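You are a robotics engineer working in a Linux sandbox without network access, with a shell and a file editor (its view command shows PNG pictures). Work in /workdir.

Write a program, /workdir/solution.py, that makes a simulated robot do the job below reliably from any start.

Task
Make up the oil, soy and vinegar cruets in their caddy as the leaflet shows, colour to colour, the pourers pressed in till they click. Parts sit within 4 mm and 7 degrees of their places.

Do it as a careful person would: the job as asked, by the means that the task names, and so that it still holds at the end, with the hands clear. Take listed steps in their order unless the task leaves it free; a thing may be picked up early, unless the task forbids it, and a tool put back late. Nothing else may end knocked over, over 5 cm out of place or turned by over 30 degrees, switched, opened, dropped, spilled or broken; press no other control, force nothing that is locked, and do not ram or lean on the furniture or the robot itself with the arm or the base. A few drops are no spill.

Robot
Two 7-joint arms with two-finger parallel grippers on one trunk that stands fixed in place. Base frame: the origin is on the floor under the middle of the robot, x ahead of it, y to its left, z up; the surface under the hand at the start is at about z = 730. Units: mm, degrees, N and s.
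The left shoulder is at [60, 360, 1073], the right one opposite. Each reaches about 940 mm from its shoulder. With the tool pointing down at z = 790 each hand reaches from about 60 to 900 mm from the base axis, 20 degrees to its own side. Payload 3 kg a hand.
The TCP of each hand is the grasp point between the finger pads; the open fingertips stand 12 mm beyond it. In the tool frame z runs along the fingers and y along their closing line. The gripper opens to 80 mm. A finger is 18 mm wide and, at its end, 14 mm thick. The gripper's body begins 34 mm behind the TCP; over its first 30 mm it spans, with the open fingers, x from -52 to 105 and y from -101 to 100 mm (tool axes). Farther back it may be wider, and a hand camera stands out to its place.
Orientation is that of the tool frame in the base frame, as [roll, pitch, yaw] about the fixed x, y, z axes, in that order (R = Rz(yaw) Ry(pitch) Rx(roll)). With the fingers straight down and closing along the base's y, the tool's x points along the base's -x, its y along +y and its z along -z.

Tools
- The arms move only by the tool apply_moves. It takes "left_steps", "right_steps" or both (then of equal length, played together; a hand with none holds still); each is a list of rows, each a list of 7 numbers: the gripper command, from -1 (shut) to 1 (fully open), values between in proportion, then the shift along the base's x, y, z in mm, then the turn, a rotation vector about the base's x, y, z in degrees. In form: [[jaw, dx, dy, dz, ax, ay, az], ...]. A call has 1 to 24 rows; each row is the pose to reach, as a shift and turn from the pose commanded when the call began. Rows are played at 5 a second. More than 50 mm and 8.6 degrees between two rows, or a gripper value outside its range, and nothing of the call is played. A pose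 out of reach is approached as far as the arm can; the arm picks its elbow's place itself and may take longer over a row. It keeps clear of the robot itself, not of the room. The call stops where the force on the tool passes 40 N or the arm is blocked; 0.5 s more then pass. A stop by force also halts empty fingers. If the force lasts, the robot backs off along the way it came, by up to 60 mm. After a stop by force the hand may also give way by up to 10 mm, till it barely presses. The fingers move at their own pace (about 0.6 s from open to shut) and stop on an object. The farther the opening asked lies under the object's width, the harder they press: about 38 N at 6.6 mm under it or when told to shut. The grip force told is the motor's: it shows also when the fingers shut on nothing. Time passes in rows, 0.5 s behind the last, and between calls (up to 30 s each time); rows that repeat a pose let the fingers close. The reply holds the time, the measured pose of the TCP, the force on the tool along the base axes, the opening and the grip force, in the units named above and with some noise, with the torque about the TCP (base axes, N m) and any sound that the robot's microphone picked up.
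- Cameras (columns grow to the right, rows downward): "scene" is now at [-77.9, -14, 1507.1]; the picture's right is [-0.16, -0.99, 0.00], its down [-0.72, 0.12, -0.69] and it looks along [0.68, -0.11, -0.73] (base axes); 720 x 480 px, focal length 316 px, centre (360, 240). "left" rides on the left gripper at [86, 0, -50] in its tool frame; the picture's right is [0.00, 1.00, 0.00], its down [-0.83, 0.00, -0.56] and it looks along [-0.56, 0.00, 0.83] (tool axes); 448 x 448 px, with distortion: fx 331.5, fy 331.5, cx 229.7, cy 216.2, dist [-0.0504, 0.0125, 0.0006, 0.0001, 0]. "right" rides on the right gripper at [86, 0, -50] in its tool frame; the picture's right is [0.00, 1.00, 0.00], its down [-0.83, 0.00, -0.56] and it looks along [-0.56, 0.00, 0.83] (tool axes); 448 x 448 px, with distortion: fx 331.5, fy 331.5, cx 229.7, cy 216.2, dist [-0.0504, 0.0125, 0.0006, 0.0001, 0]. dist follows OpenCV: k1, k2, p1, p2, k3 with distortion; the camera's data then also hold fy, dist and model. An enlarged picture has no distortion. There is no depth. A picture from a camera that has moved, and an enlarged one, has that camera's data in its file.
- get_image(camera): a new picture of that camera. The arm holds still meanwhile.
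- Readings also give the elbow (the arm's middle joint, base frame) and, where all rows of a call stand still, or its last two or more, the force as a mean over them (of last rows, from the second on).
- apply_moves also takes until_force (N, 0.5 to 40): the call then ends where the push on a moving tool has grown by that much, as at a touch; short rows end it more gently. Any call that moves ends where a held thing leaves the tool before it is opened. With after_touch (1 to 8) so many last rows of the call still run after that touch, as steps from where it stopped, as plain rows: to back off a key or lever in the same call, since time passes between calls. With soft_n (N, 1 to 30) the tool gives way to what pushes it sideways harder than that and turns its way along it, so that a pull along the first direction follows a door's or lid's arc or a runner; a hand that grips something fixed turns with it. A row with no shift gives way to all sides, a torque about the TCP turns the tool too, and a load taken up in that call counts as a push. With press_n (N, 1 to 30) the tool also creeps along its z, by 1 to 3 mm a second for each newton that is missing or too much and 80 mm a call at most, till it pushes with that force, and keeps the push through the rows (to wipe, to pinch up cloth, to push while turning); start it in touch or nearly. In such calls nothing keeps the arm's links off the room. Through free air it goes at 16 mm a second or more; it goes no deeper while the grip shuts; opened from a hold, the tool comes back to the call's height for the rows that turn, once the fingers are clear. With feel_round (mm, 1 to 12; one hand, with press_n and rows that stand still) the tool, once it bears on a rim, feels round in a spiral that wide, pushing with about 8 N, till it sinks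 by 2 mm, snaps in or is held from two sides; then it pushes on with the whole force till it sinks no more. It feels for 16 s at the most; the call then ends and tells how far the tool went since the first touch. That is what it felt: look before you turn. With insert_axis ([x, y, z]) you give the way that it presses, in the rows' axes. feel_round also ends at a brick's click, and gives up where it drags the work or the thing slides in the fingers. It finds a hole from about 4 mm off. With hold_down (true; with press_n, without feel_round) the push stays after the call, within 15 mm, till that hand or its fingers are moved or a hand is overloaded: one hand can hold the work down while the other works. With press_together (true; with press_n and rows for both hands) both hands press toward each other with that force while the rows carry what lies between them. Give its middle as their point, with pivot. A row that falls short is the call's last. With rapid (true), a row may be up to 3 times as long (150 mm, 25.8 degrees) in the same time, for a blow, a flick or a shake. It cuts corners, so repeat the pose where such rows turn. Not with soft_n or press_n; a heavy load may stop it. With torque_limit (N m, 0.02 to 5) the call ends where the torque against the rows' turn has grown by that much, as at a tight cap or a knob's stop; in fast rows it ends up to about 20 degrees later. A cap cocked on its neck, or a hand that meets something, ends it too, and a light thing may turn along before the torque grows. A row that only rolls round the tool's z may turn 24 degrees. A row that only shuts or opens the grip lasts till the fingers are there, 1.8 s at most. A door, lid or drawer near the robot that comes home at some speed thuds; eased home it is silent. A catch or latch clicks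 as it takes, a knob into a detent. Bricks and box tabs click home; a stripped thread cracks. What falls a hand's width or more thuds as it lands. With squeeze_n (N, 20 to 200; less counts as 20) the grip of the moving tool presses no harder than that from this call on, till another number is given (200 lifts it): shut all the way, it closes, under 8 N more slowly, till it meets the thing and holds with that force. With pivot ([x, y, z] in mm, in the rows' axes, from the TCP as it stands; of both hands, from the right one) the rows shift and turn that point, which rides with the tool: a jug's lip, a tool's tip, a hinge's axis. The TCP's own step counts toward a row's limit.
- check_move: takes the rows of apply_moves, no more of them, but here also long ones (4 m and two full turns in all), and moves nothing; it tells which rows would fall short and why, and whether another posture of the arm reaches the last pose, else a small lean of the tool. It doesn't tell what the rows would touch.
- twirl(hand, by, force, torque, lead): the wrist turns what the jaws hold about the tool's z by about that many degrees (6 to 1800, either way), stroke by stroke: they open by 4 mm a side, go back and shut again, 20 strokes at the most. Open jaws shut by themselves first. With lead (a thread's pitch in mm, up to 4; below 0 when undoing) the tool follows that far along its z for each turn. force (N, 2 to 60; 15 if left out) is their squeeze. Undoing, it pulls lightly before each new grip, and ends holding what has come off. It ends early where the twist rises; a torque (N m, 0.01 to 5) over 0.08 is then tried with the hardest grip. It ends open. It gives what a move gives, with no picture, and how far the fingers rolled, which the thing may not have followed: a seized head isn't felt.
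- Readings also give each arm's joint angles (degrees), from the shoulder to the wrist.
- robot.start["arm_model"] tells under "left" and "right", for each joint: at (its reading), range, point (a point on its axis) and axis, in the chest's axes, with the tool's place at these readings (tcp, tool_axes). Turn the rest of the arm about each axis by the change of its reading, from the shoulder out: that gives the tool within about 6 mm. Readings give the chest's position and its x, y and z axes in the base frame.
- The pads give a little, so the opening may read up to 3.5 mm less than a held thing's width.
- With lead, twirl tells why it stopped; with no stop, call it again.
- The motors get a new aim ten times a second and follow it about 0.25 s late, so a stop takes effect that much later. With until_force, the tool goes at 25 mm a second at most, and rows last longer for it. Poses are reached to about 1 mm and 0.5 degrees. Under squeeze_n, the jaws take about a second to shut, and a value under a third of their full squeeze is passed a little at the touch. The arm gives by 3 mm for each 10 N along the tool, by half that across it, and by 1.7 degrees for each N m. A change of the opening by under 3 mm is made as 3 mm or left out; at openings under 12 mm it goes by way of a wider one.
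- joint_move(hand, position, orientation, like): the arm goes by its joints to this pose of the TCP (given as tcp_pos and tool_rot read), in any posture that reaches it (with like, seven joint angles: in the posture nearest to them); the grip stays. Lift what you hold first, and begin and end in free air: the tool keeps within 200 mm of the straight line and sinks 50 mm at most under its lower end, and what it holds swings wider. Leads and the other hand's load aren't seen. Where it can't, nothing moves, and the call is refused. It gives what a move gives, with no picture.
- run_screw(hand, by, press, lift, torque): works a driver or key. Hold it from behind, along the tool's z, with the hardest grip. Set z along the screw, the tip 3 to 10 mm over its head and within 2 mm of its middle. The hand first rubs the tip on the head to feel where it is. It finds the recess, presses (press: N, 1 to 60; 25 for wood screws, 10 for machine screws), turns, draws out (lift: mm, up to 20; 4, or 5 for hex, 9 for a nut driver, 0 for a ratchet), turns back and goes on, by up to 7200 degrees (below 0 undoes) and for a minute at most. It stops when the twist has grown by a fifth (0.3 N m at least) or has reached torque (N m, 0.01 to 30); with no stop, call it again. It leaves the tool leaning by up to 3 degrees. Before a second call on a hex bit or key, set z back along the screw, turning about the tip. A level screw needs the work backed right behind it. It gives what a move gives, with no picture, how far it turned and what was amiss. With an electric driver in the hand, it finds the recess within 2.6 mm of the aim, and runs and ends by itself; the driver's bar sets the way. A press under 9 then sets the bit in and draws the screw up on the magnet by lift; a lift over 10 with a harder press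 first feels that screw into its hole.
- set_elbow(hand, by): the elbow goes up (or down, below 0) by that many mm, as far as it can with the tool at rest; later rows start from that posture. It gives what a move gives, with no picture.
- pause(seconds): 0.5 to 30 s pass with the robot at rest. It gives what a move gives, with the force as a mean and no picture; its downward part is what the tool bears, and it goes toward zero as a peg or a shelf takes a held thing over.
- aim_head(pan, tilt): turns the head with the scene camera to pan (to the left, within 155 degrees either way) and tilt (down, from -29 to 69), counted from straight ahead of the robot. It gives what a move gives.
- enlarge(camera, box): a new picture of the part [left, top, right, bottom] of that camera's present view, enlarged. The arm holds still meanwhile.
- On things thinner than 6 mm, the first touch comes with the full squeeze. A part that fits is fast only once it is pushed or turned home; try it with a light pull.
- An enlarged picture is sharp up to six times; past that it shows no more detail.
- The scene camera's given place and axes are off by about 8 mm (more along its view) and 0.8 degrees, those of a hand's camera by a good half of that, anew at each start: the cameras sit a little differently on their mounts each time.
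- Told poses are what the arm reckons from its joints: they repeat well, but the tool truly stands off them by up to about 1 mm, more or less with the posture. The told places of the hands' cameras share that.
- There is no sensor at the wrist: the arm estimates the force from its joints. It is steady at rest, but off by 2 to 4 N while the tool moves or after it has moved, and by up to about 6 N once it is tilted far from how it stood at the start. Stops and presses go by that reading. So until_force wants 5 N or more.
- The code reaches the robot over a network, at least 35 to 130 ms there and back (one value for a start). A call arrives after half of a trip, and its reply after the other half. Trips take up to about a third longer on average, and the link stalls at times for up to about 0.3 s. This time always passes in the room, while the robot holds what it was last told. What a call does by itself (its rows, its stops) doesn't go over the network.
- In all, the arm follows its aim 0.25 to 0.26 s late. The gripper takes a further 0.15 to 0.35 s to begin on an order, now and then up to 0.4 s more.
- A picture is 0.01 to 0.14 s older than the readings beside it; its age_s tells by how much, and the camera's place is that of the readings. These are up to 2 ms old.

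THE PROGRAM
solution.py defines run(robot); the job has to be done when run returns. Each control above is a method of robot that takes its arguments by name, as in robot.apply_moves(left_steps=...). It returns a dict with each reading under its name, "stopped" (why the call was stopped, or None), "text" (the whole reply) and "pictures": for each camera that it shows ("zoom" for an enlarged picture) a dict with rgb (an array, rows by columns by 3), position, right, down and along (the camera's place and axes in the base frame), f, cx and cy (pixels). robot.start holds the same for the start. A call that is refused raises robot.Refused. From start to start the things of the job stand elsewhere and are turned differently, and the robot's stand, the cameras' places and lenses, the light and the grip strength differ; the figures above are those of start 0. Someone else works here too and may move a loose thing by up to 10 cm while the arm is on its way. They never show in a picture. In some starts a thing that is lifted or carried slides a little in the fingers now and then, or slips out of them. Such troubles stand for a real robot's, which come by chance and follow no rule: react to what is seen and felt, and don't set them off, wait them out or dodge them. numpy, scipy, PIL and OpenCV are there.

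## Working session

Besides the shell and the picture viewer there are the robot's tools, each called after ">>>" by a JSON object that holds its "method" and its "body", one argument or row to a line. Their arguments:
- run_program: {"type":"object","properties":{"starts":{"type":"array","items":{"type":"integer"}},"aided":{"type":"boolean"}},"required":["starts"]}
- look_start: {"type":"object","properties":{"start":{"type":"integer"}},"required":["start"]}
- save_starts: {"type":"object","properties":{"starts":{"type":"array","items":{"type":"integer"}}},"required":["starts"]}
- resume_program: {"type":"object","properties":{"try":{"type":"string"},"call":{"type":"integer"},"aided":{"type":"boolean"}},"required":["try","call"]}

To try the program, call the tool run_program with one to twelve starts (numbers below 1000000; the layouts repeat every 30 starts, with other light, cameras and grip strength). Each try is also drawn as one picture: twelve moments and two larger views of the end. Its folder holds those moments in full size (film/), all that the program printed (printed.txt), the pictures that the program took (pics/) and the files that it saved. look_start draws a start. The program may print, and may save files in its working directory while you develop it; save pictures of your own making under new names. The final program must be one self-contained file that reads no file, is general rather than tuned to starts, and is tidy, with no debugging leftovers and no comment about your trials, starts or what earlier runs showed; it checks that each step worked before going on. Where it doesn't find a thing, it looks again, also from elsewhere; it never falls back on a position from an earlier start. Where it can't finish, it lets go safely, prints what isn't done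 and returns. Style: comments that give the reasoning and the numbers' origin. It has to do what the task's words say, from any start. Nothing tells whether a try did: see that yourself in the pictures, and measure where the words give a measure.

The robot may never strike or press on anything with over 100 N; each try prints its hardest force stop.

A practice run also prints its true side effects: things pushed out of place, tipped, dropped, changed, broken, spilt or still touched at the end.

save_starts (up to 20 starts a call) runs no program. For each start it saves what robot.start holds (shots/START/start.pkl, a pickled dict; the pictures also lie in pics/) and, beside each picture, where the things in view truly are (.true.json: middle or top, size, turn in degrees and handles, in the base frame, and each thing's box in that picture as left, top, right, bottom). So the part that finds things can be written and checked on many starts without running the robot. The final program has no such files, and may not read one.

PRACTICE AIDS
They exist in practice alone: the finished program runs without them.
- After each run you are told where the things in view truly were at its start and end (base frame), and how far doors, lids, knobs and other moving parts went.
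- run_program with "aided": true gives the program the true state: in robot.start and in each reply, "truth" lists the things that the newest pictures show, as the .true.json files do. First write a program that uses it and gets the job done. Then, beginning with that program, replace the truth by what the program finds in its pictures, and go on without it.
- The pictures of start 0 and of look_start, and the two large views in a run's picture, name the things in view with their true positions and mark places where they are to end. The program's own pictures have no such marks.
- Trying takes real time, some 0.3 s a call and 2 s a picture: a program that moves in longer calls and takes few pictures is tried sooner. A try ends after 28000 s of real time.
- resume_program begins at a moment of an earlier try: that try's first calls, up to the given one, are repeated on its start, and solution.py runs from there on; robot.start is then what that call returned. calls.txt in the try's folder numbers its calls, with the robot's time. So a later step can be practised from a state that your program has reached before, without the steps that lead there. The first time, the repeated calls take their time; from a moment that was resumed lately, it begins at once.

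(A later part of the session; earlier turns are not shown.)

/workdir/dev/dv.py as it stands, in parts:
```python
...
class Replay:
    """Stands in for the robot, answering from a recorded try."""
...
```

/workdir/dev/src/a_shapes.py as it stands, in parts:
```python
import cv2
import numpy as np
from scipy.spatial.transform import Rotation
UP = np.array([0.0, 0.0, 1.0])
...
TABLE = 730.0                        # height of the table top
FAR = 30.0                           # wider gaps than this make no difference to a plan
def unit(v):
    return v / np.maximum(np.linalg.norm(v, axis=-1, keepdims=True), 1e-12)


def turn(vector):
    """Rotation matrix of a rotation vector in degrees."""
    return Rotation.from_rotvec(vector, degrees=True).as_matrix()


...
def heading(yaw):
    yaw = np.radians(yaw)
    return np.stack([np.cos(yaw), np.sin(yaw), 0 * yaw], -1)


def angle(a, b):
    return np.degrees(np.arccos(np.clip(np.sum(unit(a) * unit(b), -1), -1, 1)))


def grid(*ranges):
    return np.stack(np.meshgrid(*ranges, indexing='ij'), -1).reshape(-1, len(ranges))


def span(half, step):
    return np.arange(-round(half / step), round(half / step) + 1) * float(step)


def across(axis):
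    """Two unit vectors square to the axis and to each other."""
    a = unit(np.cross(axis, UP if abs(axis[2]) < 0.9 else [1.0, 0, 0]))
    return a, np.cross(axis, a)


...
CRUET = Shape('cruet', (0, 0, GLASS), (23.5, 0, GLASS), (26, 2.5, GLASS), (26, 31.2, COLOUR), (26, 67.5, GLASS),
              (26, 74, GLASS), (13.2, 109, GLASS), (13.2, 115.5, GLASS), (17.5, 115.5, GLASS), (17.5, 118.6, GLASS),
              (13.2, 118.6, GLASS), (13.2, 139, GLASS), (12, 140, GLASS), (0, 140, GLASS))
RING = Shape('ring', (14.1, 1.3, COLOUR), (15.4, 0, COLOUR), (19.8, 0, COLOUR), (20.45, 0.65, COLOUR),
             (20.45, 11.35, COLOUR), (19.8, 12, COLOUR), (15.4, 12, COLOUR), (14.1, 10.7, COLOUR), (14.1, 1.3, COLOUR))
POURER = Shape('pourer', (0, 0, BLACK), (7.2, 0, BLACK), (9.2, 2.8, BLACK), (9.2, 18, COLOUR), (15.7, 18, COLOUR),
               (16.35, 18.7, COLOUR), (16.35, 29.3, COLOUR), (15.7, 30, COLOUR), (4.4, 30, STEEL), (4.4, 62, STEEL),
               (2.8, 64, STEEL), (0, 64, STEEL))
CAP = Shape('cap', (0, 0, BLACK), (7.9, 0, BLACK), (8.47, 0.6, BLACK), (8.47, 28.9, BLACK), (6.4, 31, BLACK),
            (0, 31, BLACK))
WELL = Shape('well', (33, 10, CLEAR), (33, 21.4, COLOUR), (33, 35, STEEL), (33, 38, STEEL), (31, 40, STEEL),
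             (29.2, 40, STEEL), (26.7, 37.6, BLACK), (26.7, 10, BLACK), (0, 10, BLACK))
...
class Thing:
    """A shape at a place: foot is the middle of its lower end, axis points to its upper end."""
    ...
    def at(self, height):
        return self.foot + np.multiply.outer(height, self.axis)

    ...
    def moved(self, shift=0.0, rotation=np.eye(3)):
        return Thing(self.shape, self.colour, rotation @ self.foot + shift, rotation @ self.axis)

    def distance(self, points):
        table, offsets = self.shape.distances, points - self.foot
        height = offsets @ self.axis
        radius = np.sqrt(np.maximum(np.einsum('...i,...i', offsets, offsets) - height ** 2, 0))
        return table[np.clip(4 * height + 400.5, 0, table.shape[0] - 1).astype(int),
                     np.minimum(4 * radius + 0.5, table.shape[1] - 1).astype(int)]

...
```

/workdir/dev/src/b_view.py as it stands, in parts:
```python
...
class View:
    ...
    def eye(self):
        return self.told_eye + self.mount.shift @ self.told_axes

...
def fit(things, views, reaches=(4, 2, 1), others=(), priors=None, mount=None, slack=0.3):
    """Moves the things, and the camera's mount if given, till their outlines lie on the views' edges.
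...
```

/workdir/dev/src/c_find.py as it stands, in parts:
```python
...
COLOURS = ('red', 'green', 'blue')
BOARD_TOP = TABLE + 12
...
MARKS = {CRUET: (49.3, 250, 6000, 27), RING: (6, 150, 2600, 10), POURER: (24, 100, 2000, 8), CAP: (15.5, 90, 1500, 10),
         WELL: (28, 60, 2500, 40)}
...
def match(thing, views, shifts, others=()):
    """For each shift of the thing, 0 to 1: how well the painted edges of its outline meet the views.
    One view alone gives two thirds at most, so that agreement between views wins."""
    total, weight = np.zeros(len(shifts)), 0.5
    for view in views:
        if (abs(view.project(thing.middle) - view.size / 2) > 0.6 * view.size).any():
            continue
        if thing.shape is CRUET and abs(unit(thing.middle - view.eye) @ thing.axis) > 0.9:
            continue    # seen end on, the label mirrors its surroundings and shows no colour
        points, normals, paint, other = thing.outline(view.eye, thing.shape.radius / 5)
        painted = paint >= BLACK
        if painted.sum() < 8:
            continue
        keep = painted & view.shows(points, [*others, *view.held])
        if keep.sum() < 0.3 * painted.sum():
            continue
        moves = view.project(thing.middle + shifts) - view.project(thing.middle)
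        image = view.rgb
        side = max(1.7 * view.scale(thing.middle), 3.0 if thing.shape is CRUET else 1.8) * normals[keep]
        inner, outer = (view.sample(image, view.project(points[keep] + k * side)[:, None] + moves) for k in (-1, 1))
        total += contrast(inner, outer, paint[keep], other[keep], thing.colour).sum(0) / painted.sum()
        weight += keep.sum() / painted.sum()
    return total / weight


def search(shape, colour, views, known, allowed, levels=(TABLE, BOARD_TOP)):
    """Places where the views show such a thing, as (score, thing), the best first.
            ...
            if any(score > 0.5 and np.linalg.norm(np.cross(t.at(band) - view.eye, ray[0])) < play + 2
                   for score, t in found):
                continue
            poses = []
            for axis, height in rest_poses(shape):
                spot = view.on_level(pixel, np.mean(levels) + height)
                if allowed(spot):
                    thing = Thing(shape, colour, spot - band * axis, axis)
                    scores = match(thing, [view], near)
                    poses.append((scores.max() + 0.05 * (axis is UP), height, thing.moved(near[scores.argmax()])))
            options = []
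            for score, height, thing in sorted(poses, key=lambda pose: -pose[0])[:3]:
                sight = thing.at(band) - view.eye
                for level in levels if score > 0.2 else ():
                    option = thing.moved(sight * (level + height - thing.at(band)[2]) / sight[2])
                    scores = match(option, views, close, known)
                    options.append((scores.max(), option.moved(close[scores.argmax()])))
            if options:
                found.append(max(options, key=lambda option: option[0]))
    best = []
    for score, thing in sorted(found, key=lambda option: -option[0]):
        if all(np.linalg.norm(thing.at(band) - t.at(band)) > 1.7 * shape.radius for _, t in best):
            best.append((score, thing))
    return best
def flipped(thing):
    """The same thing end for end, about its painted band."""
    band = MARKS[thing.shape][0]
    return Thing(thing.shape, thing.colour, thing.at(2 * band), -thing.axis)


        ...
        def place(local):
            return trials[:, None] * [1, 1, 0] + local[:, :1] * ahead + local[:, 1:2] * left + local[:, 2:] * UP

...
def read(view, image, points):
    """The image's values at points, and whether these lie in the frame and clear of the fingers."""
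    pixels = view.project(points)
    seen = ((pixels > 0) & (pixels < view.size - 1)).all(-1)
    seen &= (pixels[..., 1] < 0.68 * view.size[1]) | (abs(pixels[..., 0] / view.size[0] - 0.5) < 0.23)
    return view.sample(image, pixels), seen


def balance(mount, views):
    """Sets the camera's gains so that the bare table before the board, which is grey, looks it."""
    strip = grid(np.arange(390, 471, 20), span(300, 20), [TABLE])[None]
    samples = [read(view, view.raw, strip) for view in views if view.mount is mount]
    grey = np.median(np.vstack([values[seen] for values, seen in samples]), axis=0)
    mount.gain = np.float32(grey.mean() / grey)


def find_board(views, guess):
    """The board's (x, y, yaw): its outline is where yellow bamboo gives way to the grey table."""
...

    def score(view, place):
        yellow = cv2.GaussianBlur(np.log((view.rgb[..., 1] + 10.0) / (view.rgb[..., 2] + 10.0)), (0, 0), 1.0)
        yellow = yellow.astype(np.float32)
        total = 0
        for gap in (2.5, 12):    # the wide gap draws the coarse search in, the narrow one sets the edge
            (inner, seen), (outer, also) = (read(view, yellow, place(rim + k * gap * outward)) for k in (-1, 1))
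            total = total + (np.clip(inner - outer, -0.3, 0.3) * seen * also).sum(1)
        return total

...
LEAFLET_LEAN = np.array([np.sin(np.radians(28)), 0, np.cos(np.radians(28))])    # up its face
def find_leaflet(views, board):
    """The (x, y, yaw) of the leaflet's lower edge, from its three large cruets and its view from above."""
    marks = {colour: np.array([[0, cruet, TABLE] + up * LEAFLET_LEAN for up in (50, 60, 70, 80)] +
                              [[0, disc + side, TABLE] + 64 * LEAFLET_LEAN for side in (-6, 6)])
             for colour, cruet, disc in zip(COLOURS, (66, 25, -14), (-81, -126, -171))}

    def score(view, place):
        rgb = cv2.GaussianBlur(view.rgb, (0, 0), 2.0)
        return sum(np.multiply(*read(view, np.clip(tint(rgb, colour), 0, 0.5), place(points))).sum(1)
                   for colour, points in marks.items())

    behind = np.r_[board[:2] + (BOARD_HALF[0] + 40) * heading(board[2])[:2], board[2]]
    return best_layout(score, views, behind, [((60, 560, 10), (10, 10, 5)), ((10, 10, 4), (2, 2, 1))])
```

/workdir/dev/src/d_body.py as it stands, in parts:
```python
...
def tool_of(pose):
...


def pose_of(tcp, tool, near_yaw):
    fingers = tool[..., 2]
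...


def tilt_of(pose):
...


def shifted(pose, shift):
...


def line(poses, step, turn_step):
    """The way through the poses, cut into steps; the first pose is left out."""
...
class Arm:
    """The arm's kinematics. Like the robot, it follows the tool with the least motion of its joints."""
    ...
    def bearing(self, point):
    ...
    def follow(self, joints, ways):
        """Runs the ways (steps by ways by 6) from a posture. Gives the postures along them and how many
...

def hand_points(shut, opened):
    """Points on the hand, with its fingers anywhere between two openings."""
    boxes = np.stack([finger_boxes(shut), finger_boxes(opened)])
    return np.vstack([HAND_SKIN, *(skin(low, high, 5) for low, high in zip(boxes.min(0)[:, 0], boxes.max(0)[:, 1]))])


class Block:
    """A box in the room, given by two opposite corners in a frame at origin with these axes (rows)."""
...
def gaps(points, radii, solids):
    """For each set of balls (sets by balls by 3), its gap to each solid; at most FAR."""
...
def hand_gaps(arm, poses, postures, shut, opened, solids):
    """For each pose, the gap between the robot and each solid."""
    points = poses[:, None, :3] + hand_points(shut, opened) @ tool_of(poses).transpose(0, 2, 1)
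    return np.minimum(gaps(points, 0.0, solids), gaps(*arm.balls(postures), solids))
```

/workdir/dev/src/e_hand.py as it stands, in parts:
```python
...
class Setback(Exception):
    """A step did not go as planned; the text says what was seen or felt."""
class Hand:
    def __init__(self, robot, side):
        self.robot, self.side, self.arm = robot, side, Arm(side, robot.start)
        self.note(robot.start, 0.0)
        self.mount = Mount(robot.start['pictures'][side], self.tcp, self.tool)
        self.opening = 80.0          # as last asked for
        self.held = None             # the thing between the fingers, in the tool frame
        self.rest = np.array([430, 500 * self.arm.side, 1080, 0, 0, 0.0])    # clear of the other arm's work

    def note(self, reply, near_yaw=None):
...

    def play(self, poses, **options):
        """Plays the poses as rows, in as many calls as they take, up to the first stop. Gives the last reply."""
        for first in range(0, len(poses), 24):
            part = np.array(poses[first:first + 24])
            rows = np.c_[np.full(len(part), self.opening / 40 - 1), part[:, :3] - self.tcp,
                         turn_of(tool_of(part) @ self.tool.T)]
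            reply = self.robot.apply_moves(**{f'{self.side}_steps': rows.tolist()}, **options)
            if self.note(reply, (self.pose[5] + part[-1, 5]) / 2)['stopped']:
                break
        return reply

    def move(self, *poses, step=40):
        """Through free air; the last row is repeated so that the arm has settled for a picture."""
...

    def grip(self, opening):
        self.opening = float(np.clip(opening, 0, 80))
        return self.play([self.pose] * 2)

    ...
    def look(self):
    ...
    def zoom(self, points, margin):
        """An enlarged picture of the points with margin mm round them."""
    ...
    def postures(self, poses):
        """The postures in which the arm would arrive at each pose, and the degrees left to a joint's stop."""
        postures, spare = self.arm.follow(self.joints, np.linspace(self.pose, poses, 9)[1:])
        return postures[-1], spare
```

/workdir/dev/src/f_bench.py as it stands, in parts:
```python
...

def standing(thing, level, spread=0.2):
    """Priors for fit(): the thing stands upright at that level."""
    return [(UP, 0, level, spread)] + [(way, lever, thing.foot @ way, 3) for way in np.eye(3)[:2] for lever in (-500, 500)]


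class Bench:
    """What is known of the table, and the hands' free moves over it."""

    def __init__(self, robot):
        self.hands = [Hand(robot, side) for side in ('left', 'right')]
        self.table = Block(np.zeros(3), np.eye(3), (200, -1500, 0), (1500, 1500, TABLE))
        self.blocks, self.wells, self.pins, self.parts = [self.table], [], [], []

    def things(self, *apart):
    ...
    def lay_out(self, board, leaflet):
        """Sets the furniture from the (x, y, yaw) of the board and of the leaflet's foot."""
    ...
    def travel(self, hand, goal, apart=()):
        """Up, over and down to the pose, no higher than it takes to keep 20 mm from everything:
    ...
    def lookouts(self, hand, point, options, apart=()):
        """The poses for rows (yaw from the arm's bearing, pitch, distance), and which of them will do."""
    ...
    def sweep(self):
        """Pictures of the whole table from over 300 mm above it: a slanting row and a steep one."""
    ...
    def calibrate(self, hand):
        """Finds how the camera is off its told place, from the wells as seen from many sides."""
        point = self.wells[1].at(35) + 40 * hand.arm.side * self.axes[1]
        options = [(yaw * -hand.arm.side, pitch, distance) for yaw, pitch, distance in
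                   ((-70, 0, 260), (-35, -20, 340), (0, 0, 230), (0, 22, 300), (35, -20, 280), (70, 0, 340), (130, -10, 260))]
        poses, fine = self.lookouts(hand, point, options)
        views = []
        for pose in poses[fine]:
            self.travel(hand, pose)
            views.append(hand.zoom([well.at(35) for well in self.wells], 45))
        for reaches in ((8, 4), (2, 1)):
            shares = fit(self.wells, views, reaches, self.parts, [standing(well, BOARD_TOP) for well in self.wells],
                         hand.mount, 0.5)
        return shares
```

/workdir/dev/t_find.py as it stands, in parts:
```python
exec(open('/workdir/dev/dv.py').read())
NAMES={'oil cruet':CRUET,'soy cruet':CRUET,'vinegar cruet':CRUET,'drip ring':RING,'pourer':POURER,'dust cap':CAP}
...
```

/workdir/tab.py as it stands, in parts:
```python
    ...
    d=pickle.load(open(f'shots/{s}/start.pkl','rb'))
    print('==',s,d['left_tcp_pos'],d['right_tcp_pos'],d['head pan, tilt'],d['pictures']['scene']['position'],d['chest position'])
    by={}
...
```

View /tmp/m.png

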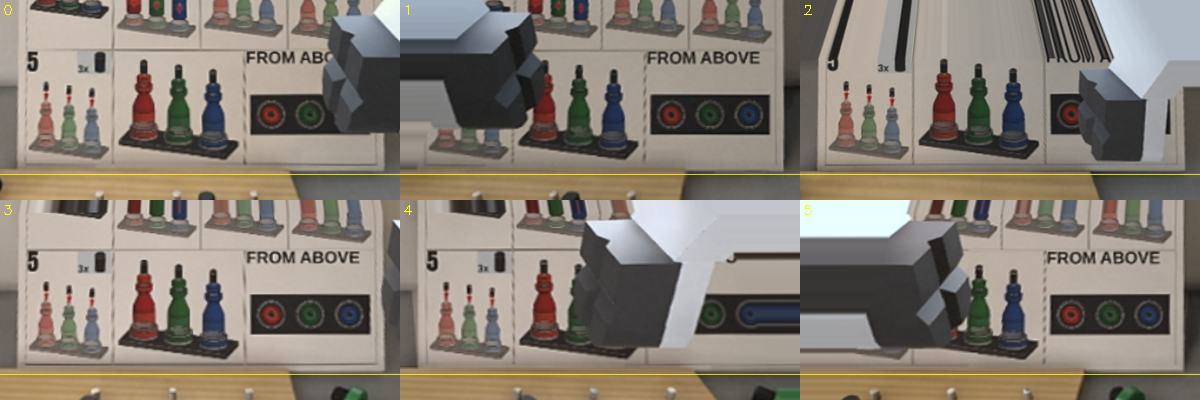

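```bash
cd /workdir && python3 - <<'EOF'
p='/workdir/dev/src/c_find.py'; s=open(p).read()
a=s.index("    marks = {colour: np.array([[0, cruet"); b=s.index("    def score(view, place):\n        rgb = cv2.GaussianBlur(view.rgb, (0, 0), 2.0)")
s=s[:a]+'''    marks = {}    # measured on its face: to the left of the middle, and up from the table
    for colour, left, up, disc in zip(COLOURS, (64, 24, -15), (83, 77, 72), (-81, -125, -171)):
        spots = np.vstack([grid([left - 4, left + 4], up + np.array([-20, -7, 7, 28])), [disc, 68] + grid([-5, 5], [-5, 5])])
        marks[colour] = TABLE * UP + spots[:, :1] * [0, 1, 0] + spots[:, 1:] * LEAFLET_LEAN

'''+s[b:]
s=s.replace("""        total = 0
        for gap in (2.5, 12):    # the wide gap draws the coarse search in, the narrow one sets the edge
            (inner, seen), (outer, also) = (read(view, yellow, place(rim + k * gap * outward)) for k in (-1, 1))""","""        shown = (((view.eye - guess * [1, 1, 0] - rim) * outward).sum(1) > 0)[:, None]    # its sides are bamboo too
        edge, total = rim - shown * (BOARD_TOP - TABLE) * UP, 0
        for gap in (2.5, 12):    # the wide gap draws the coarse search in, the narrow one sets the edge
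            (inner, seen), (outer, also) = (read(view, yellow, place(edge + k * gap * outward)) for k in (-1, 1))""")
s=s.replace("""    One view alone gives two thirds at most, so that agreement between views wins.\"\"\"
    total, weight = np.zeros(len(shifts)), 0.5""","""    One view alone gives two thirds at most, so that agreement between views wins.
    Also gives how many whole views of it there were.\"\"\"
    total, weight = np.zeros(len(shifts)), 0.0""")
s=s.replace("    return total / weight\n","    return total / (weight + 0.5), weight\n")
s=s.replace("scores = match(thing, [view], near)","scores = match(thing, [view], near)[0]").replace("scores = match(option, views, close, known)","scores = match(option, views, close, known)[0]")
open(p,'w').write(s)
p='/workdir/dev/src/e_hand.py'; s=open(p).read()
s=s.replace('''    def grip(self, opening):''','''    def feel(self, pose, force, step=3.0):
        """Slowly toward the pose until the push has grown by force. Gives the last reply."""
        return self.play(line([self.pose, pose], step, 2), until_force=force)

    def grip(self, opening):''')
s=s.replace('''        postures, spare = self.arm.follow(self.joints, np.linspace(self.pose, poses, 9)[1:])
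''','''        postures, spare = self.arm.follow(self.joints, np.vstack([
            np.linspace(self.pose, shifted(poses, 60 * UP), 8)[1:], poses[None]]))
''')
s=s.replace('''    def play(self, poses''','''    def hold(self, thing):
        self.held = thing.moved(-self.tcp).moved(rotation=self.tool.T)

    def play(self, poses''')
s=s.replace('''        self.robot, self.side, self.arm = robot, side, Arm(side, robot.start)
        self.note(robot.start, 0.0)
''','''        self.robot, self.side, self.arm = robot, side, Arm(side, robot.start)
        self.note(robot.start, 0.0)
        self.pose = self.arm.pose(self.tcp, self.tool)
''')
open(p,'w').write(s)
p='/workdir/dev/src/f_bench.py'; s=open(p).read()
a=s.index("def standing("); b=s.index("class Bench:")
s=s[:a]+'''def staying(thing, level=None, sideways=None, lean=None):
    """Priors for fit(): the thing's middle keeps its height and its place to so many mm, its axis to so many
    degrees. An outline has hundreds of points, so it takes a small figure to hold out against it."""
    half, priors = thing.shape.length / 2, []
    for way, spread in zip(np.eye(3), (sideways, sideways, level)):
        if spread:
            priors.append((way, half, thing.middle @ way, spread))
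    if lean:    # points far out on the axis fix its direction and little else
        priors += [(way, half + 5000, thing.at(half + 5000) @ way, 5000 * np.radians(lean)) for way in across(thing.axis)]
    return priors


'''+s[b:]
s=s.replace("""fit(self.wells, views, reaches, self.parts, [standing(well, BOARD_TOP) for well in self.wells],
                         hand.mount, 0.5)""","""fit(self.wells, views, reaches, self.parts, level, hand.mount, 0.5)""")
s=s.replace("""        for reaches in ((8, 4), (2, 1)):
""","""        level = [staying(Thing(WELL, None, [*well.foot[:2], BOARD_TOP]), 0.1, lean=0.1) for well in self.wells]
        for reaches in ((8, 4), (2, 1)):
""")
open(p,'w').write(s)
EOF
cat > dev/src/g_plan.py <<'EOF'


# ---------------------------------------------------------------- choosing a grasp

# Where a shape may be taken: the height on it that faces the middle of the pads, its width there, and a cost.
GRIPS = {CRUET: ((132, 26.4, 0), (135, 26.4, 0.5), (62, 52, 1), (45, 52, 1.5), (22, 52, 3)),
         RING: ((12, 40.9, 0), (14.5, 40.9, 1), (16.5, 40.9, 3)),
         POURER: ((42, 8.8, 0), (46, 8.8, 0.2), (52, 8.8, 0.6), (32, 32.7, 2), (24, 32.7, 2)),
         CAP: ((22, 17, 0), (25, 17, 0.4), (15, 17, 0.6))}
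LEANS = (0, 10, 20, 30, 45, 52, 57, 62, 70, 80, 90, 105, 120, 135, 165, 180)    # of the part, from the tool's axis
SPINS = np.arange(0, 360, 15)
TOUCH = 1.5    # the least gap that a plan may leave: the hand stands off its told pose by about 1 mm

Plan = namedtuple('Plan', 'cost hand held width opening pose')


@cache
def holds(shape, height, width):
    """The ways the shape can sit in the fingers at that grip, each with a cost."""
    points, found = hand_points(width + 2 * TOUCH, width + 2 * TOUCH), []
    for lean in {sign * lean for lean in LEANS for sign in (-1, 1)}:
        axis = turn([0, -lean, 0]) @ -UP
        # A part that lies across the pads may pass nearer their tips, which keeps these off the table.
        for shallow in (0, 3.3, 6.6) if 45 <= abs(lean) <= 135 else (0,):
            held = Thing(shape, None, 2 * UP + shallow * unit(UP - axis[2] * axis) - height * axis, axis)
            if held.distance(points).min() > TOUCH - 0.3:
                found.append((held, (shallow / 6) ** 2))
    return found


def poses_for(arm, held, thing, spins=SPINS, level=None):
    """The poses that bring what is held (in the tool frame) to where the thing is. At spin 0 the fingers
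    close along level, or else along a level line."""
    level = across(thing.axis)[0] if level is None else unit(level - level @ thing.axis * thing.axis)
    closing = turn(np.outer(spins, thing.axis)) @ level
    there = np.stack([np.broadcast_to(thing.axis, closing.shape), closing, np.cross(thing.axis, closing)], -1)
    own = unit([0, 1, 0] - held.axis[1] * held.axis)
    tools = there @ [held.axis, own, np.cross(held.axis, own)]
    return arm.pose(thing.foot - tools @ held.foot, tools)


def nearest_pose(arm, held, thing, pose):
    """The one of those poses that differs least from this one."""
    exact = poses_for(arm, held, thing, [0], tool_of(pose)[:, 1])[0]
    return pose_of(exact[:3], tool_of(exact), pose[5])


def rate(hand, poses, width, opening, solids):
    """What each pose costs in narrow gaps and strained joints; inf where it cannot be taken."""
    costs = np.full(len(poses), np.inf)
    lowest = poses[:, 2] + (tool_of(poses)[:, 2] @ hand_points(width, opening).T).min(1)
    fine = np.flatnonzero(lowest > TABLE + TOUCH)
    if len(fine):
        postures, spare = hand.postures(poses[fine])
        fine, postures, spare = (values[spare > 10] for values in (fine, postures, spare))
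    if len(fine):
        room = hand_gaps(hand.arm, poses[fine], postures, width, opening, solids)
        twist = abs(poses[fine, 5] - hand.arm.bearing(poses[fine]))
        costs[fine] = np.where(room.min(1) < TOUCH, np.inf, (np.maximum(9 - room, 0) ** 2).sum(1) / 18 +
                               np.maximum(25 - spare, 0) / 10 + twist / 200)
    return costs


def leaning(poses, easy, most):
    """The cost of tilting the hand: 1 at easy degrees, inf beyond most."""
    return np.where(tilt_of(poses) > most, np.inf, (tilt_of(poses) / easy) ** 2)


def best_place(hand, held, width, goals, solids):
    """The best (cost, goal, pose) at which to let go of what is held; goals are (thing, cost, easy tilt, most tilt)."""
    poses = np.array([poses_for(hand.arm, held, goal[0]) for goal in goals])
    costs = np.array([cost + leaning(options, easy, most) for options, (_, cost, easy, most) in zip(poses, goals)])
    costs[abs(tool_of(poses.reshape(-1, 6))[:, 2, 1]).reshape(costs.shape) > 0.4] = np.inf
    fine = np.isfinite(costs)
    if fine.any():
        costs[fine] += rate(hand, poses[fine], width, width + 12, solids)
    best = np.unravel_index(costs.argmin(), costs.shape)
    return costs[best], goals[best[0]][0], poses[best]


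def best_plan(hands, thing, goals, solids):
    """The cheapest grasp, by either hand, from which the thing can be put at one of the goals; or None."""
    picks = []
    for hand, (height, width, cost) in product(hands, GRIPS[thing.shape]):
        if thing.shape is CRUET and height > 100 and thing.tilt > 30:
            continue    # its weight would swing it round in the fingers
        options = holds(thing.shape, height, width)
        poses = np.array([poses_for(hand.arm, held, thing) for held, _ in options])
        roll = abs(tool_of(poses.reshape(-1, 6))[:, 2, 1]).reshape(poses.shape[:2])
        base = leaning(poses, 30, 46) + np.where(roll > 0.4, np.inf, 4 * roll) + [[cost + extra] for _, extra in options]
        fine = np.isfinite(base)
        for margin, narrowness in ((8, 0), (3.5, 1.5)) if fine.any() else ():
            costs = base + narrowness
            costs[fine] += rate(hand, poses[fine], width, width + 2 * margin, solids)
            picks += [Plan(row.min(), hand, held, width, width + 2 * margin, ways[row.argmin()])
                      for row, ways, (held, _) in zip(costs, poses, options) if np.isfinite(row.min())]
    best, places = None, {}
    for pick in sorted(picks, key=lambda pick: pick.cost):
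        if best and pick.cost > best.cost:
            break
        if (pick.hand, pick.held) not in places:
            places[pick.hand, pick.held] = best_place(pick.hand, pick.held, pick.width, goals, solids)[0]
        total = pick.cost + places[pick.hand, pick.held]
        if total < (best.cost if best else np.inf):
            best = pick._replace(cost=total)
    return best
EOF
python3 - <<'EOF'
p='/workdir/dev/src/a_shapes.py'; s=open(p).read()
s=s.replace("import cv2\nimport numpy","from collections import Counter, namedtuple\nfrom functools import cache\nfrom itertools import product\n\nimport cv2\nimport numpy")
open(p,'w').write(s)
p='/workdir/dev/src/d_body.py'; s=open(p).read()
s=s.replace("def hand_points(","@cache\ndef hand_points(")
s=s.replace("hand_points(shut, opened) @ tool_of","hand_points(round(float(shut), 1), round(float(opened), 1)) @ tool_of")
open(p,'w').write(s)
EOF
cat > dev/src/h_job.py <<'EOF'


# ---------------------------------------------------------------- the job

STEPS = list(product((CRUET, RING, POURER, CAP), COLOURS))    # the leaflet's steps 2 to 5
# For each shape: what it goes onto, the height of its foot on that, and how far it slides to get there.
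SEATS = {CRUET: (WELL, 10, 30), RING: (CRUET, 118.6, 21.4), POURER: (CRUET, 122, 18), CAP: (POURER, 36, 28)}
# The score from which a find is believed; look-alikes reach about 0.1 less. A label's edges are soft.
BELIEVED = {CRUET: 0.40, RING: 0.55, POURER: 0.52, CAP: 0.55}
STILL = np.zeros((1, 3))


def paint_of(shape, colour):
    return 'black' if shape is CAP else colour


class Job(Bench):

    # ------------------------------------------------------------ knowing where things are

    def seat(self, shape, colour):
        """Where that step's part belongs, and the thing that takes it; None while that thing is not in place."""
        under, height, _ = SEATS[shape]
        host = self.wells[COLOURS.index(colour)] if under is WELL else self.seated(under, colour)
        return host and (Thing(shape, paint_of(shape, colour), host.at(height), host.axis), host)

    def seated(self, shape, colour):
        """The part that sits in that step's place, if there is one."""
        seat = self.seat(shape, colour)
        for part in self.parts if seat else ():
            if ((part.shape, part.colour) == (shape, seat[0].colour) and part.tilt < 6 and
                    np.linalg.norm(part.middle - seat[0].middle) < 3):
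                return part
        return None

    def loose(self):
        placed = [self.seated(*step) for step in STEPS]
        return [part for part in self.parts if part not in placed]

    def allowed(self, point):
        x, y, _ = self.axes @ (point - self.origin)
        return abs(x) < 350 and abs(y) < 600 and self.leaflet.distance(point) > 3

    def missing(self):
        return (Counter((shape, paint_of(shape, colour)) for shape, colour in STEPS) -
                Counter((part.shape, part.colour) for part in self.parts))

    def update(self, views):
        """Strikes out the parts that the views show to be gone, and looks in them for those that are missing."""
        for part in self.loose():
            scores, exposure = match(part, views, grid(span(3, 1.5), span(3, 1.5), [0]), self.things(part))
            if exposure > 0.7 and scores.max() * (exposure + 0.5) / exposure < 0.6 * BELIEVED[part.shape]:
                print(f'the {part} is no longer where it was')
                self.parts.remove(part)
        for shape in (RING, POURER, CRUET, CAP):    # the surest first: what is found explains its patches
            for (wanted, colour), count in self.missing().items():
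                if wanted is shape:
                    for score, part in search(shape, colour, views, self.things(), self.allowed)[:count]:
                        print(f'  found {part} {score:.2f} {part.middle.round()} tilt {part.tilt:.0f}')
                        if score > BELIEVED[shape]:
                            self.parts.append(self.refined(part, views, (4, 2))[1])

    def refined(self, part, views, reaches):
        """The share of the part's outline that the views bear out, and the part as they show it."""
        options = []
        for option in [part.moved()] + [flipped(part)] * bool(part.shape is CAP or part.shape is CRUET and part.tilt > 45):
            others = self.things(part)
            share = fit([option], views, reaches, others)[0]
            for level, way in product((TABLE, BOARD_TOP), (UP, -UP)):    # what stands, stands square
                if angle(option.axis, way) < 9 and abs(option.middle[2] - option.shape.length / 2 - level) < 2.5:
                    middle = np.r_[option.middle[:2], level + option.shape.length / 2]
                    option.foot, option.axis = middle - way * option.shape.length / 2, way
                    share = fit([option], views, reaches[-1:], others, [staying(option, 0.05, lean=0.03)])[0]
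            options.append((share, option))
        if len(options) > 1: print('   flip', [(round(float(s), 2), o.axis.round(2)) for s, o in options])
        if part.shape is RING and options[0][1].tilt > 90:
            return options[0][0], flipped(options[0][1])
        return max(options, key=lambda option: option[0] + 0.05 * option[1].axis[2])

    def set_out(self):
        """Finds the caddy, the board, the leaflet and the parts, and calibrates the cameras on the way."""
        views = self.sweep()
        for hand in self.hands:
            balance(hand.mount, views)
        for colour in COLOURS:
            found = search(WELL, colour, views, [], lambda p: 450 < p[0] < 950 and abs(p[1]) < 600, (BOARD_TOP,))
            if not found or found[0][0] < 0.3:
                raise Setback(f'the {colour} well is not to be seen')
            self.wells.append(found[0][1])
        level = [staying(Thing(WELL, None, [*well.foot[:2], BOARD_TOP]), 0.1, lean=0.1) for well in self.wells]
        for hand in self.hands:
            fit(self.wells, [view for view in views if view.mount is hand.mount], (8, 4, 2), (), level, hand.mount)
        row = self.wells[0].foot - self.wells[2].foot
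        board = find_board(views, np.r_[self.wells[1].foot[:2], np.degrees(np.arctan2(-row[0], row[1]))])
        self.lay_out(board, find_leaflet(views, board))
        self.blocks.append(Block(self.origin, self.axes, (-400, -640, 0), (360, 640, 885)))    # cruets may be anywhere
        for hand in self.hands:
            self.calibrate(hand)
        board = find_board(views, board)
        leaflet = find_leaflet(views, board)
        print('board', board, 'leaflet', leaflet - board, 'wells', *[w.foot for w in self.wells])
        self.lay_out(board, leaflet)
        self.update(views)

    def inspect(self, part):
        """Looks at a loose part closely from two sides. Gives it as it lies now."""
        hand = min(self.hands, key=lambda hand: np.linalg.norm(hand.arm.shoulder - part.middle))
        options = grid(span(150, 15) - 30 * hand.arm.side, (-20, 0, 20), (210, 270, 340))
        poses, fine = self.lookouts(hand, part.middle, options)
        eyes = poses[:, :3] + tool_of(poses) @ hand.mount.eye
        sights = unit(part.middle - eyes)
        hidden = gaps(np.linspace(eyes, part.middle, 30, axis=1), 0.0, self.things(part) + [self.leaflet]).min(1)
        costs = (np.where(fine, 0, np.inf) + abs(options[:, 0]) / 60 + abs(options[:, 1]) / 30 + options[:, 2] / 100 +
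                 np.maximum(min(part.size, FAR) - hidden, 0) / 5 + 4 * (part.shape is CRUET) * (abs(sights @ part.axis) > 0.85))
        wide, close = [], []
        for _ in range(2):
            if not np.isfinite(costs.min()):
                raise Setback(f'no camera gets a view of the {part}')
            self.travel(hand, poses[costs.argmin()])
            wide.append(hand.look())
            close.append(hand.zoom(part.middle, part.size + 10))
            costs += np.maximum(35 - angle(sights, sights[costs.argmin()]), 0) / 5
        self.update(wide)
        if part not in self.parts:
            raise Setback(f'the {part} has to be looked at anew')
        share, seen = self.refined(part, close, (3, 1.5, 0.7))
        print(f'  inspect {part} {share:.2f} {seen.middle} {seen.axis} moved {seen.middle - part.middle}')
        if share < BELIEVED[part.shape] - 0.1:
            self.parts.remove(part)
            raise Setback(f'the {part} does not look right from close by')
        part.foot, part.axis = seen.foot, seen.axis

    # ------------------------------------------------------------ handling

    def spots(self, part, seat, upright):
        """Free places on the table before the board, in reach of both hands, at which to stand or lay the part."""
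        goals = []
        for x, y in grid((-235, -285), span(240, 80)):
            foot = np.array([self.origin[0] + x, y, TABLE])
            if min(thing.distance(foot + 15 * UP) for thing in self.things(part)) < (60 if upright else 90):
                continue
            way = (np.linalg.norm(foot - part.middle) + np.linalg.norm(foot - seat.middle)) / 500
            if upright:
                goals.append((Thing(part.shape, part.colour, foot), way, 60, 82))
                continue
            # With its upper end toward the robot, it is then taken with the wrist at ease.
            for yaw in (180, 135, 225, 90, 270):
                axis = heading(yaw)
                lying = Thing(part.shape, part.colour, foot + part.shape.radius * UP - axis * part.shape.length / 2, axis)
                goals.append((lying, way + abs(yaw - 180) / 45, 45, 82))
        return goals

    def pick(self, part, plan):
        hand = plan.hand
        hand.opening = plan.opening
        top = max(part.foot[2], part.at(part.shape.length)[2]) + part.shape.radius * np.sin(np.radians(part.tilt))
        rise = max(top + 28 - plan.pose[2], 30) * UP    # the fingertips wait some 15 mm over its top
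        self.travel(hand, shifted(plan.pose, rise))
        # This last look tells whether it is still there, and takes out the error of this very posture.
        seen, view = part.moved(), hand.zoom(part.at([0, part.shape.length]), part.shape.radius + 8)
        share = fit([seen], [view], (3, 1.5), self.things(part), [staying(part, 0.1, 1.0, 0.3)], slack=0.02)[0]
        print(f'  hover {share:.2f} {seen.middle - part.middle}')
        if share < BELIEVED[part.shape] - 0.2 or np.linalg.norm(seen.middle - part.middle) > 3.5:
            raise Setback(f'the {part} is not under the fingers')
        pose = shifted(plan.pose, seen.middle - part.middle)
        hand.move(shifted(pose, rise - 8 * UP))
        reply = hand.feel(pose, 7, 4)
        print('  down', reply['stopped'], hand.tcp - pose[:3], hand.force)
        if reply['stopped']:
            if hand.tcp[2] > pose[2] + 2.5:
                raise Setback(f'the fingers met something on their way down to the {part}')
            hand.move(shifted(hand.pose, UP))
        hand.grip(0)
        print('  width', hand.width, plan.width)
        if not -5 < hand.width - plan.width < 2.5:
            hand.grip(plan.opening)
            raise Setback(f'the fingers shut to {hand.width:.0f} mm, which is not the {part}')
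        hand.hold(seen)
        hand.held.foot[1] = hand.held.axis[1] = 0    # the pads centre it
        hand.gripped = hand.width
        self.parts.remove(part)
        hand.move(shifted(hand.pose, 25 * UP), step=10)
        self.still_held(hand)

    def still_held(self, hand):
        if hand.width < hand.gripped - 4:
            lost, hand.held = hand.held, None
            raise Setback(f'the {lost} has slipped out of the fingers')

    def gauge(self, hand):
        """Measures how the load sits in the fingers now, since it may have slid."""
        self.still_held(hand)
        load = hand.load
        view = hand.zoom(load.at([0, load.shape.length]), load.shape.radius + 8)
        view.held = []
        closing = hand.tool[:, 1]
        centred = [(closing, height, hand.tcp @ closing, 0.3) for height in (0, load.shape.length)]
        seen = load.moved()
        share = fit([seen], [view], (3, 1.5, 0.7), (), [centred + staying(load, 0.5, 0.5, 2)], slack=0.02)[0]
        print(f'  gauge {share:.2f} {(seen.middle - load.middle) @ hand.tool} {angle(seen.axis, load.axis):.1f} force {hand.force}')
        hand.hold(seen)

    def put(self, hand, goals, solids, step=None):
        shape = hand.held.shape
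        cost, goal, pose = best_place(hand, hand.held, hand.gripped, goals, solids)
        if not np.isfinite(cost):
            raise Setback(f'the {hand.held} cannot be put down as it is held')
        rise = ((SEATS[shape][2] if step else 0) + 15) * UP
        print('  place', goal.foot, pose)
        self.travel(hand, shifted(pose, rise))
        self.gauge(hand)
        if step:
            host = self.seat(*step)[1]
            seen = host.moved()
            view = hand.zoom(host.at([MARKS[host.shape][0] - 20, host.shape.length]), host.shape.radius + 8)
            share = fit([seen], [view], (2.5, 1.2), self.things(host), [staying(host, 0.15, 1.0, 0.1)], slack=0.02)[0]
            print(f'  host {share:.2f} {seen.middle - host.middle}')
            goal = goal.moved(seen.middle - host.middle)
        pose = nearest_pose(hand.arm, hand.held, goal, pose)
        hand.move(shifted(pose, rise - 9 * UP))
        reply = hand.feel(shifted(pose, -(6 if step else 0.5) * UP), 8, 2)
        print('  in', reply['stopped'], hand.tcp - pose[:3], hand.force, {k: v for k, v in reply.items() if 'sound' in k or 'micro' in k})
        if step and shape is POURER:
            reply = hand.feel(shifted(hand.pose, -18 * UP), 25, 1)
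            print('  press', reply['stopped'], hand.tcp - pose[:3], hand.force, reply['text'].split('head pan')[-1], [k for k in reply if k not in self.hands[0].robot.start])
        hand.move(nearest_pose(hand.arm, hand.held, goal, hand.pose)) if hand.tcp[2] < pose[2] - 1 else None
        self.parts.append(goal.moved())
        hand.held = None
        hand.grip(hand.gripped + 12)
        part = self.parts[-1]
        hand.move(shifted(hand.pose, max(part.at(shape.length)[2] + 35 - hand.tcp[2], 40) * UP), step=12)
        view = hand.zoom(part.at([0, shape.length]), shape.radius + 10)
        seen = part.moved()
        share = fit([seen], [view], (4, 2, 1), self.things(part), [staying(part, 3, 0.3, 3)], slack=0.02)[0]
        print(f'  after {share:.2f} {seen.middle - part.middle} tilt {seen.tilt:.1f}')

    def advance(self, shape, colour):
        """One move toward a step: the part goes to its seat if it can, or else to where it then can."""
        seat = self.seat(shape, colour)[0]
        parts = [part for part in self.loose() if (part.shape, part.colour) == (shape, seat.colour)]
        if not parts:
            self.update(self.sweep())
            raise Setback(f'the {seat} had to be searched for')
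        part = min(parts, key=lambda part: part.tilt + np.linalg.norm(part.middle - seat.middle) / 20)
        self.inspect(part)
        solids = self.blocks + self.things(part)
        for kind in range(3):
            goals = self.spots(part, seat, kind == 1) if kind else [(seat, 0, 10, 21)]
            plan = best_plan(self.hands, part, goals, solids)
            if plan:
                print(f'{part}: kind {kind} {plan.hand.side} cost {plan.cost:.1f} open {plan.opening} held {plan.held.foot} {plan.held.axis} pose {plan.pose}')
                self.pick(part, plan)
                self.put(plan.hand, goals, solids, None if kind else (shape, colour))
                return
        raise Setback(f'there is no way to take the {part}')

    def work(self):
        self.set_out()
        tries = Counter()
        while True:
            todo = [step for step in STEPS if self.seat(*step) and not self.seated(*step) and tries[step] < 5]
            if not todo:
                break
            tries[todo[0]] += 1
            try:
                self.advance(*todo[0])
            except Setback as setback:
                print('SETBACK', setback)
                for hand in self.hands:
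                    if hand.held:
                        return
                    hand.move(shifted(hand.pose, 50 * UP))
        for hand in self.hands:
            self.travel(hand, hand.rest)


def run(robot):
    np.set_printoptions(precision=2, suppress=True, linewidth=160)
    Job(robot).work()
EOF
cat > /tmp/t.py <<'EOF'
exec(open('/workdir/dev/dv.py').read())
d=sys.argv[1]
r=Replay(d); j=Job(r); t=time.time(); j.set_out(); print(time.time()-t)
for part in j.parts:
    t=time.time()
    c=part.colour if part.shape is not CAP else 'red'
    w=j.wells[COLOURS.index(c)]; seat=Thing(part.shape,part.colour,w.at({CRUET:10,RING:128.6,POURER:132,CAP:168}[part.shape]))
    solids=j.blocks+j.things(part)
    for kind in range(3):
        goals=j.spots(part,seat,kind==1) if kind else [(seat,0,10,21)]
        plan=best_plan(j.hands,part,goals,solids)
        if plan:
            c,g,p=best_place(plan.hand,plan.held,plan.width,goals,solids)
            print(f'{part}: kind {kind} {plan.hand.side} cost {plan.cost:.1f} open {plan.opening} lean {angle(plan.held.axis,-UP):.0f} pose {plan.pose.round()} -> {p.round()} {time.time()-t:.1f}s'); break
    else: print(part,'NO PLAN')
EOF
export OMP_NUM_THREADS=1 OPENBLAS_NUM_THREADS=1; python3 /tmp/t.py runs/011_start9 2>&1 | grep -v "found\|flip"
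```

```text
Traceback (most recent call last):
  File "/tmp/t.py", line 3, in <module>
    r=Replay(d); j=Job(r); t=time.time(); j.set_out(); print(time.time()-t)
                                          ~~~~~~~~~^^
  File "/workdir/dev/src/h_job.py", line 82, in set_out
    views = self.sweep()
  File "/workdir/dev/src/f_bench.py", line 91, in sweep
    self.travel(hand, np.array([x, y * hand.arm.side, z, 0, pitch, 0.0]))
    ~~~~~~~~~~~^^^^^^^^^^^^^^^^^^^^^^^^^^^^^^^^^^^^^^^^^^^^^^^^^^^^^^^^^^
  File "/workdir/dev/src/f_bench.py", line 49, in travel
    self.travel(other, other.rest)
    ~~~~~~~~~~~^^^^^^^^^^^^^^^^^^^
  File "/workdir/dev/src/f_bench.py", line 74, in travel
    hand.move(*leg)
    ~~~~~~~~~^^^^^^
  File "/workdir/dev/src/e_hand.py", line 50, in move
    raise Setback(f'the {self.side} hand did not get where it was sent ({reply["stopped"]})')
Setback: the right hand did not get where it was sent (None)
```

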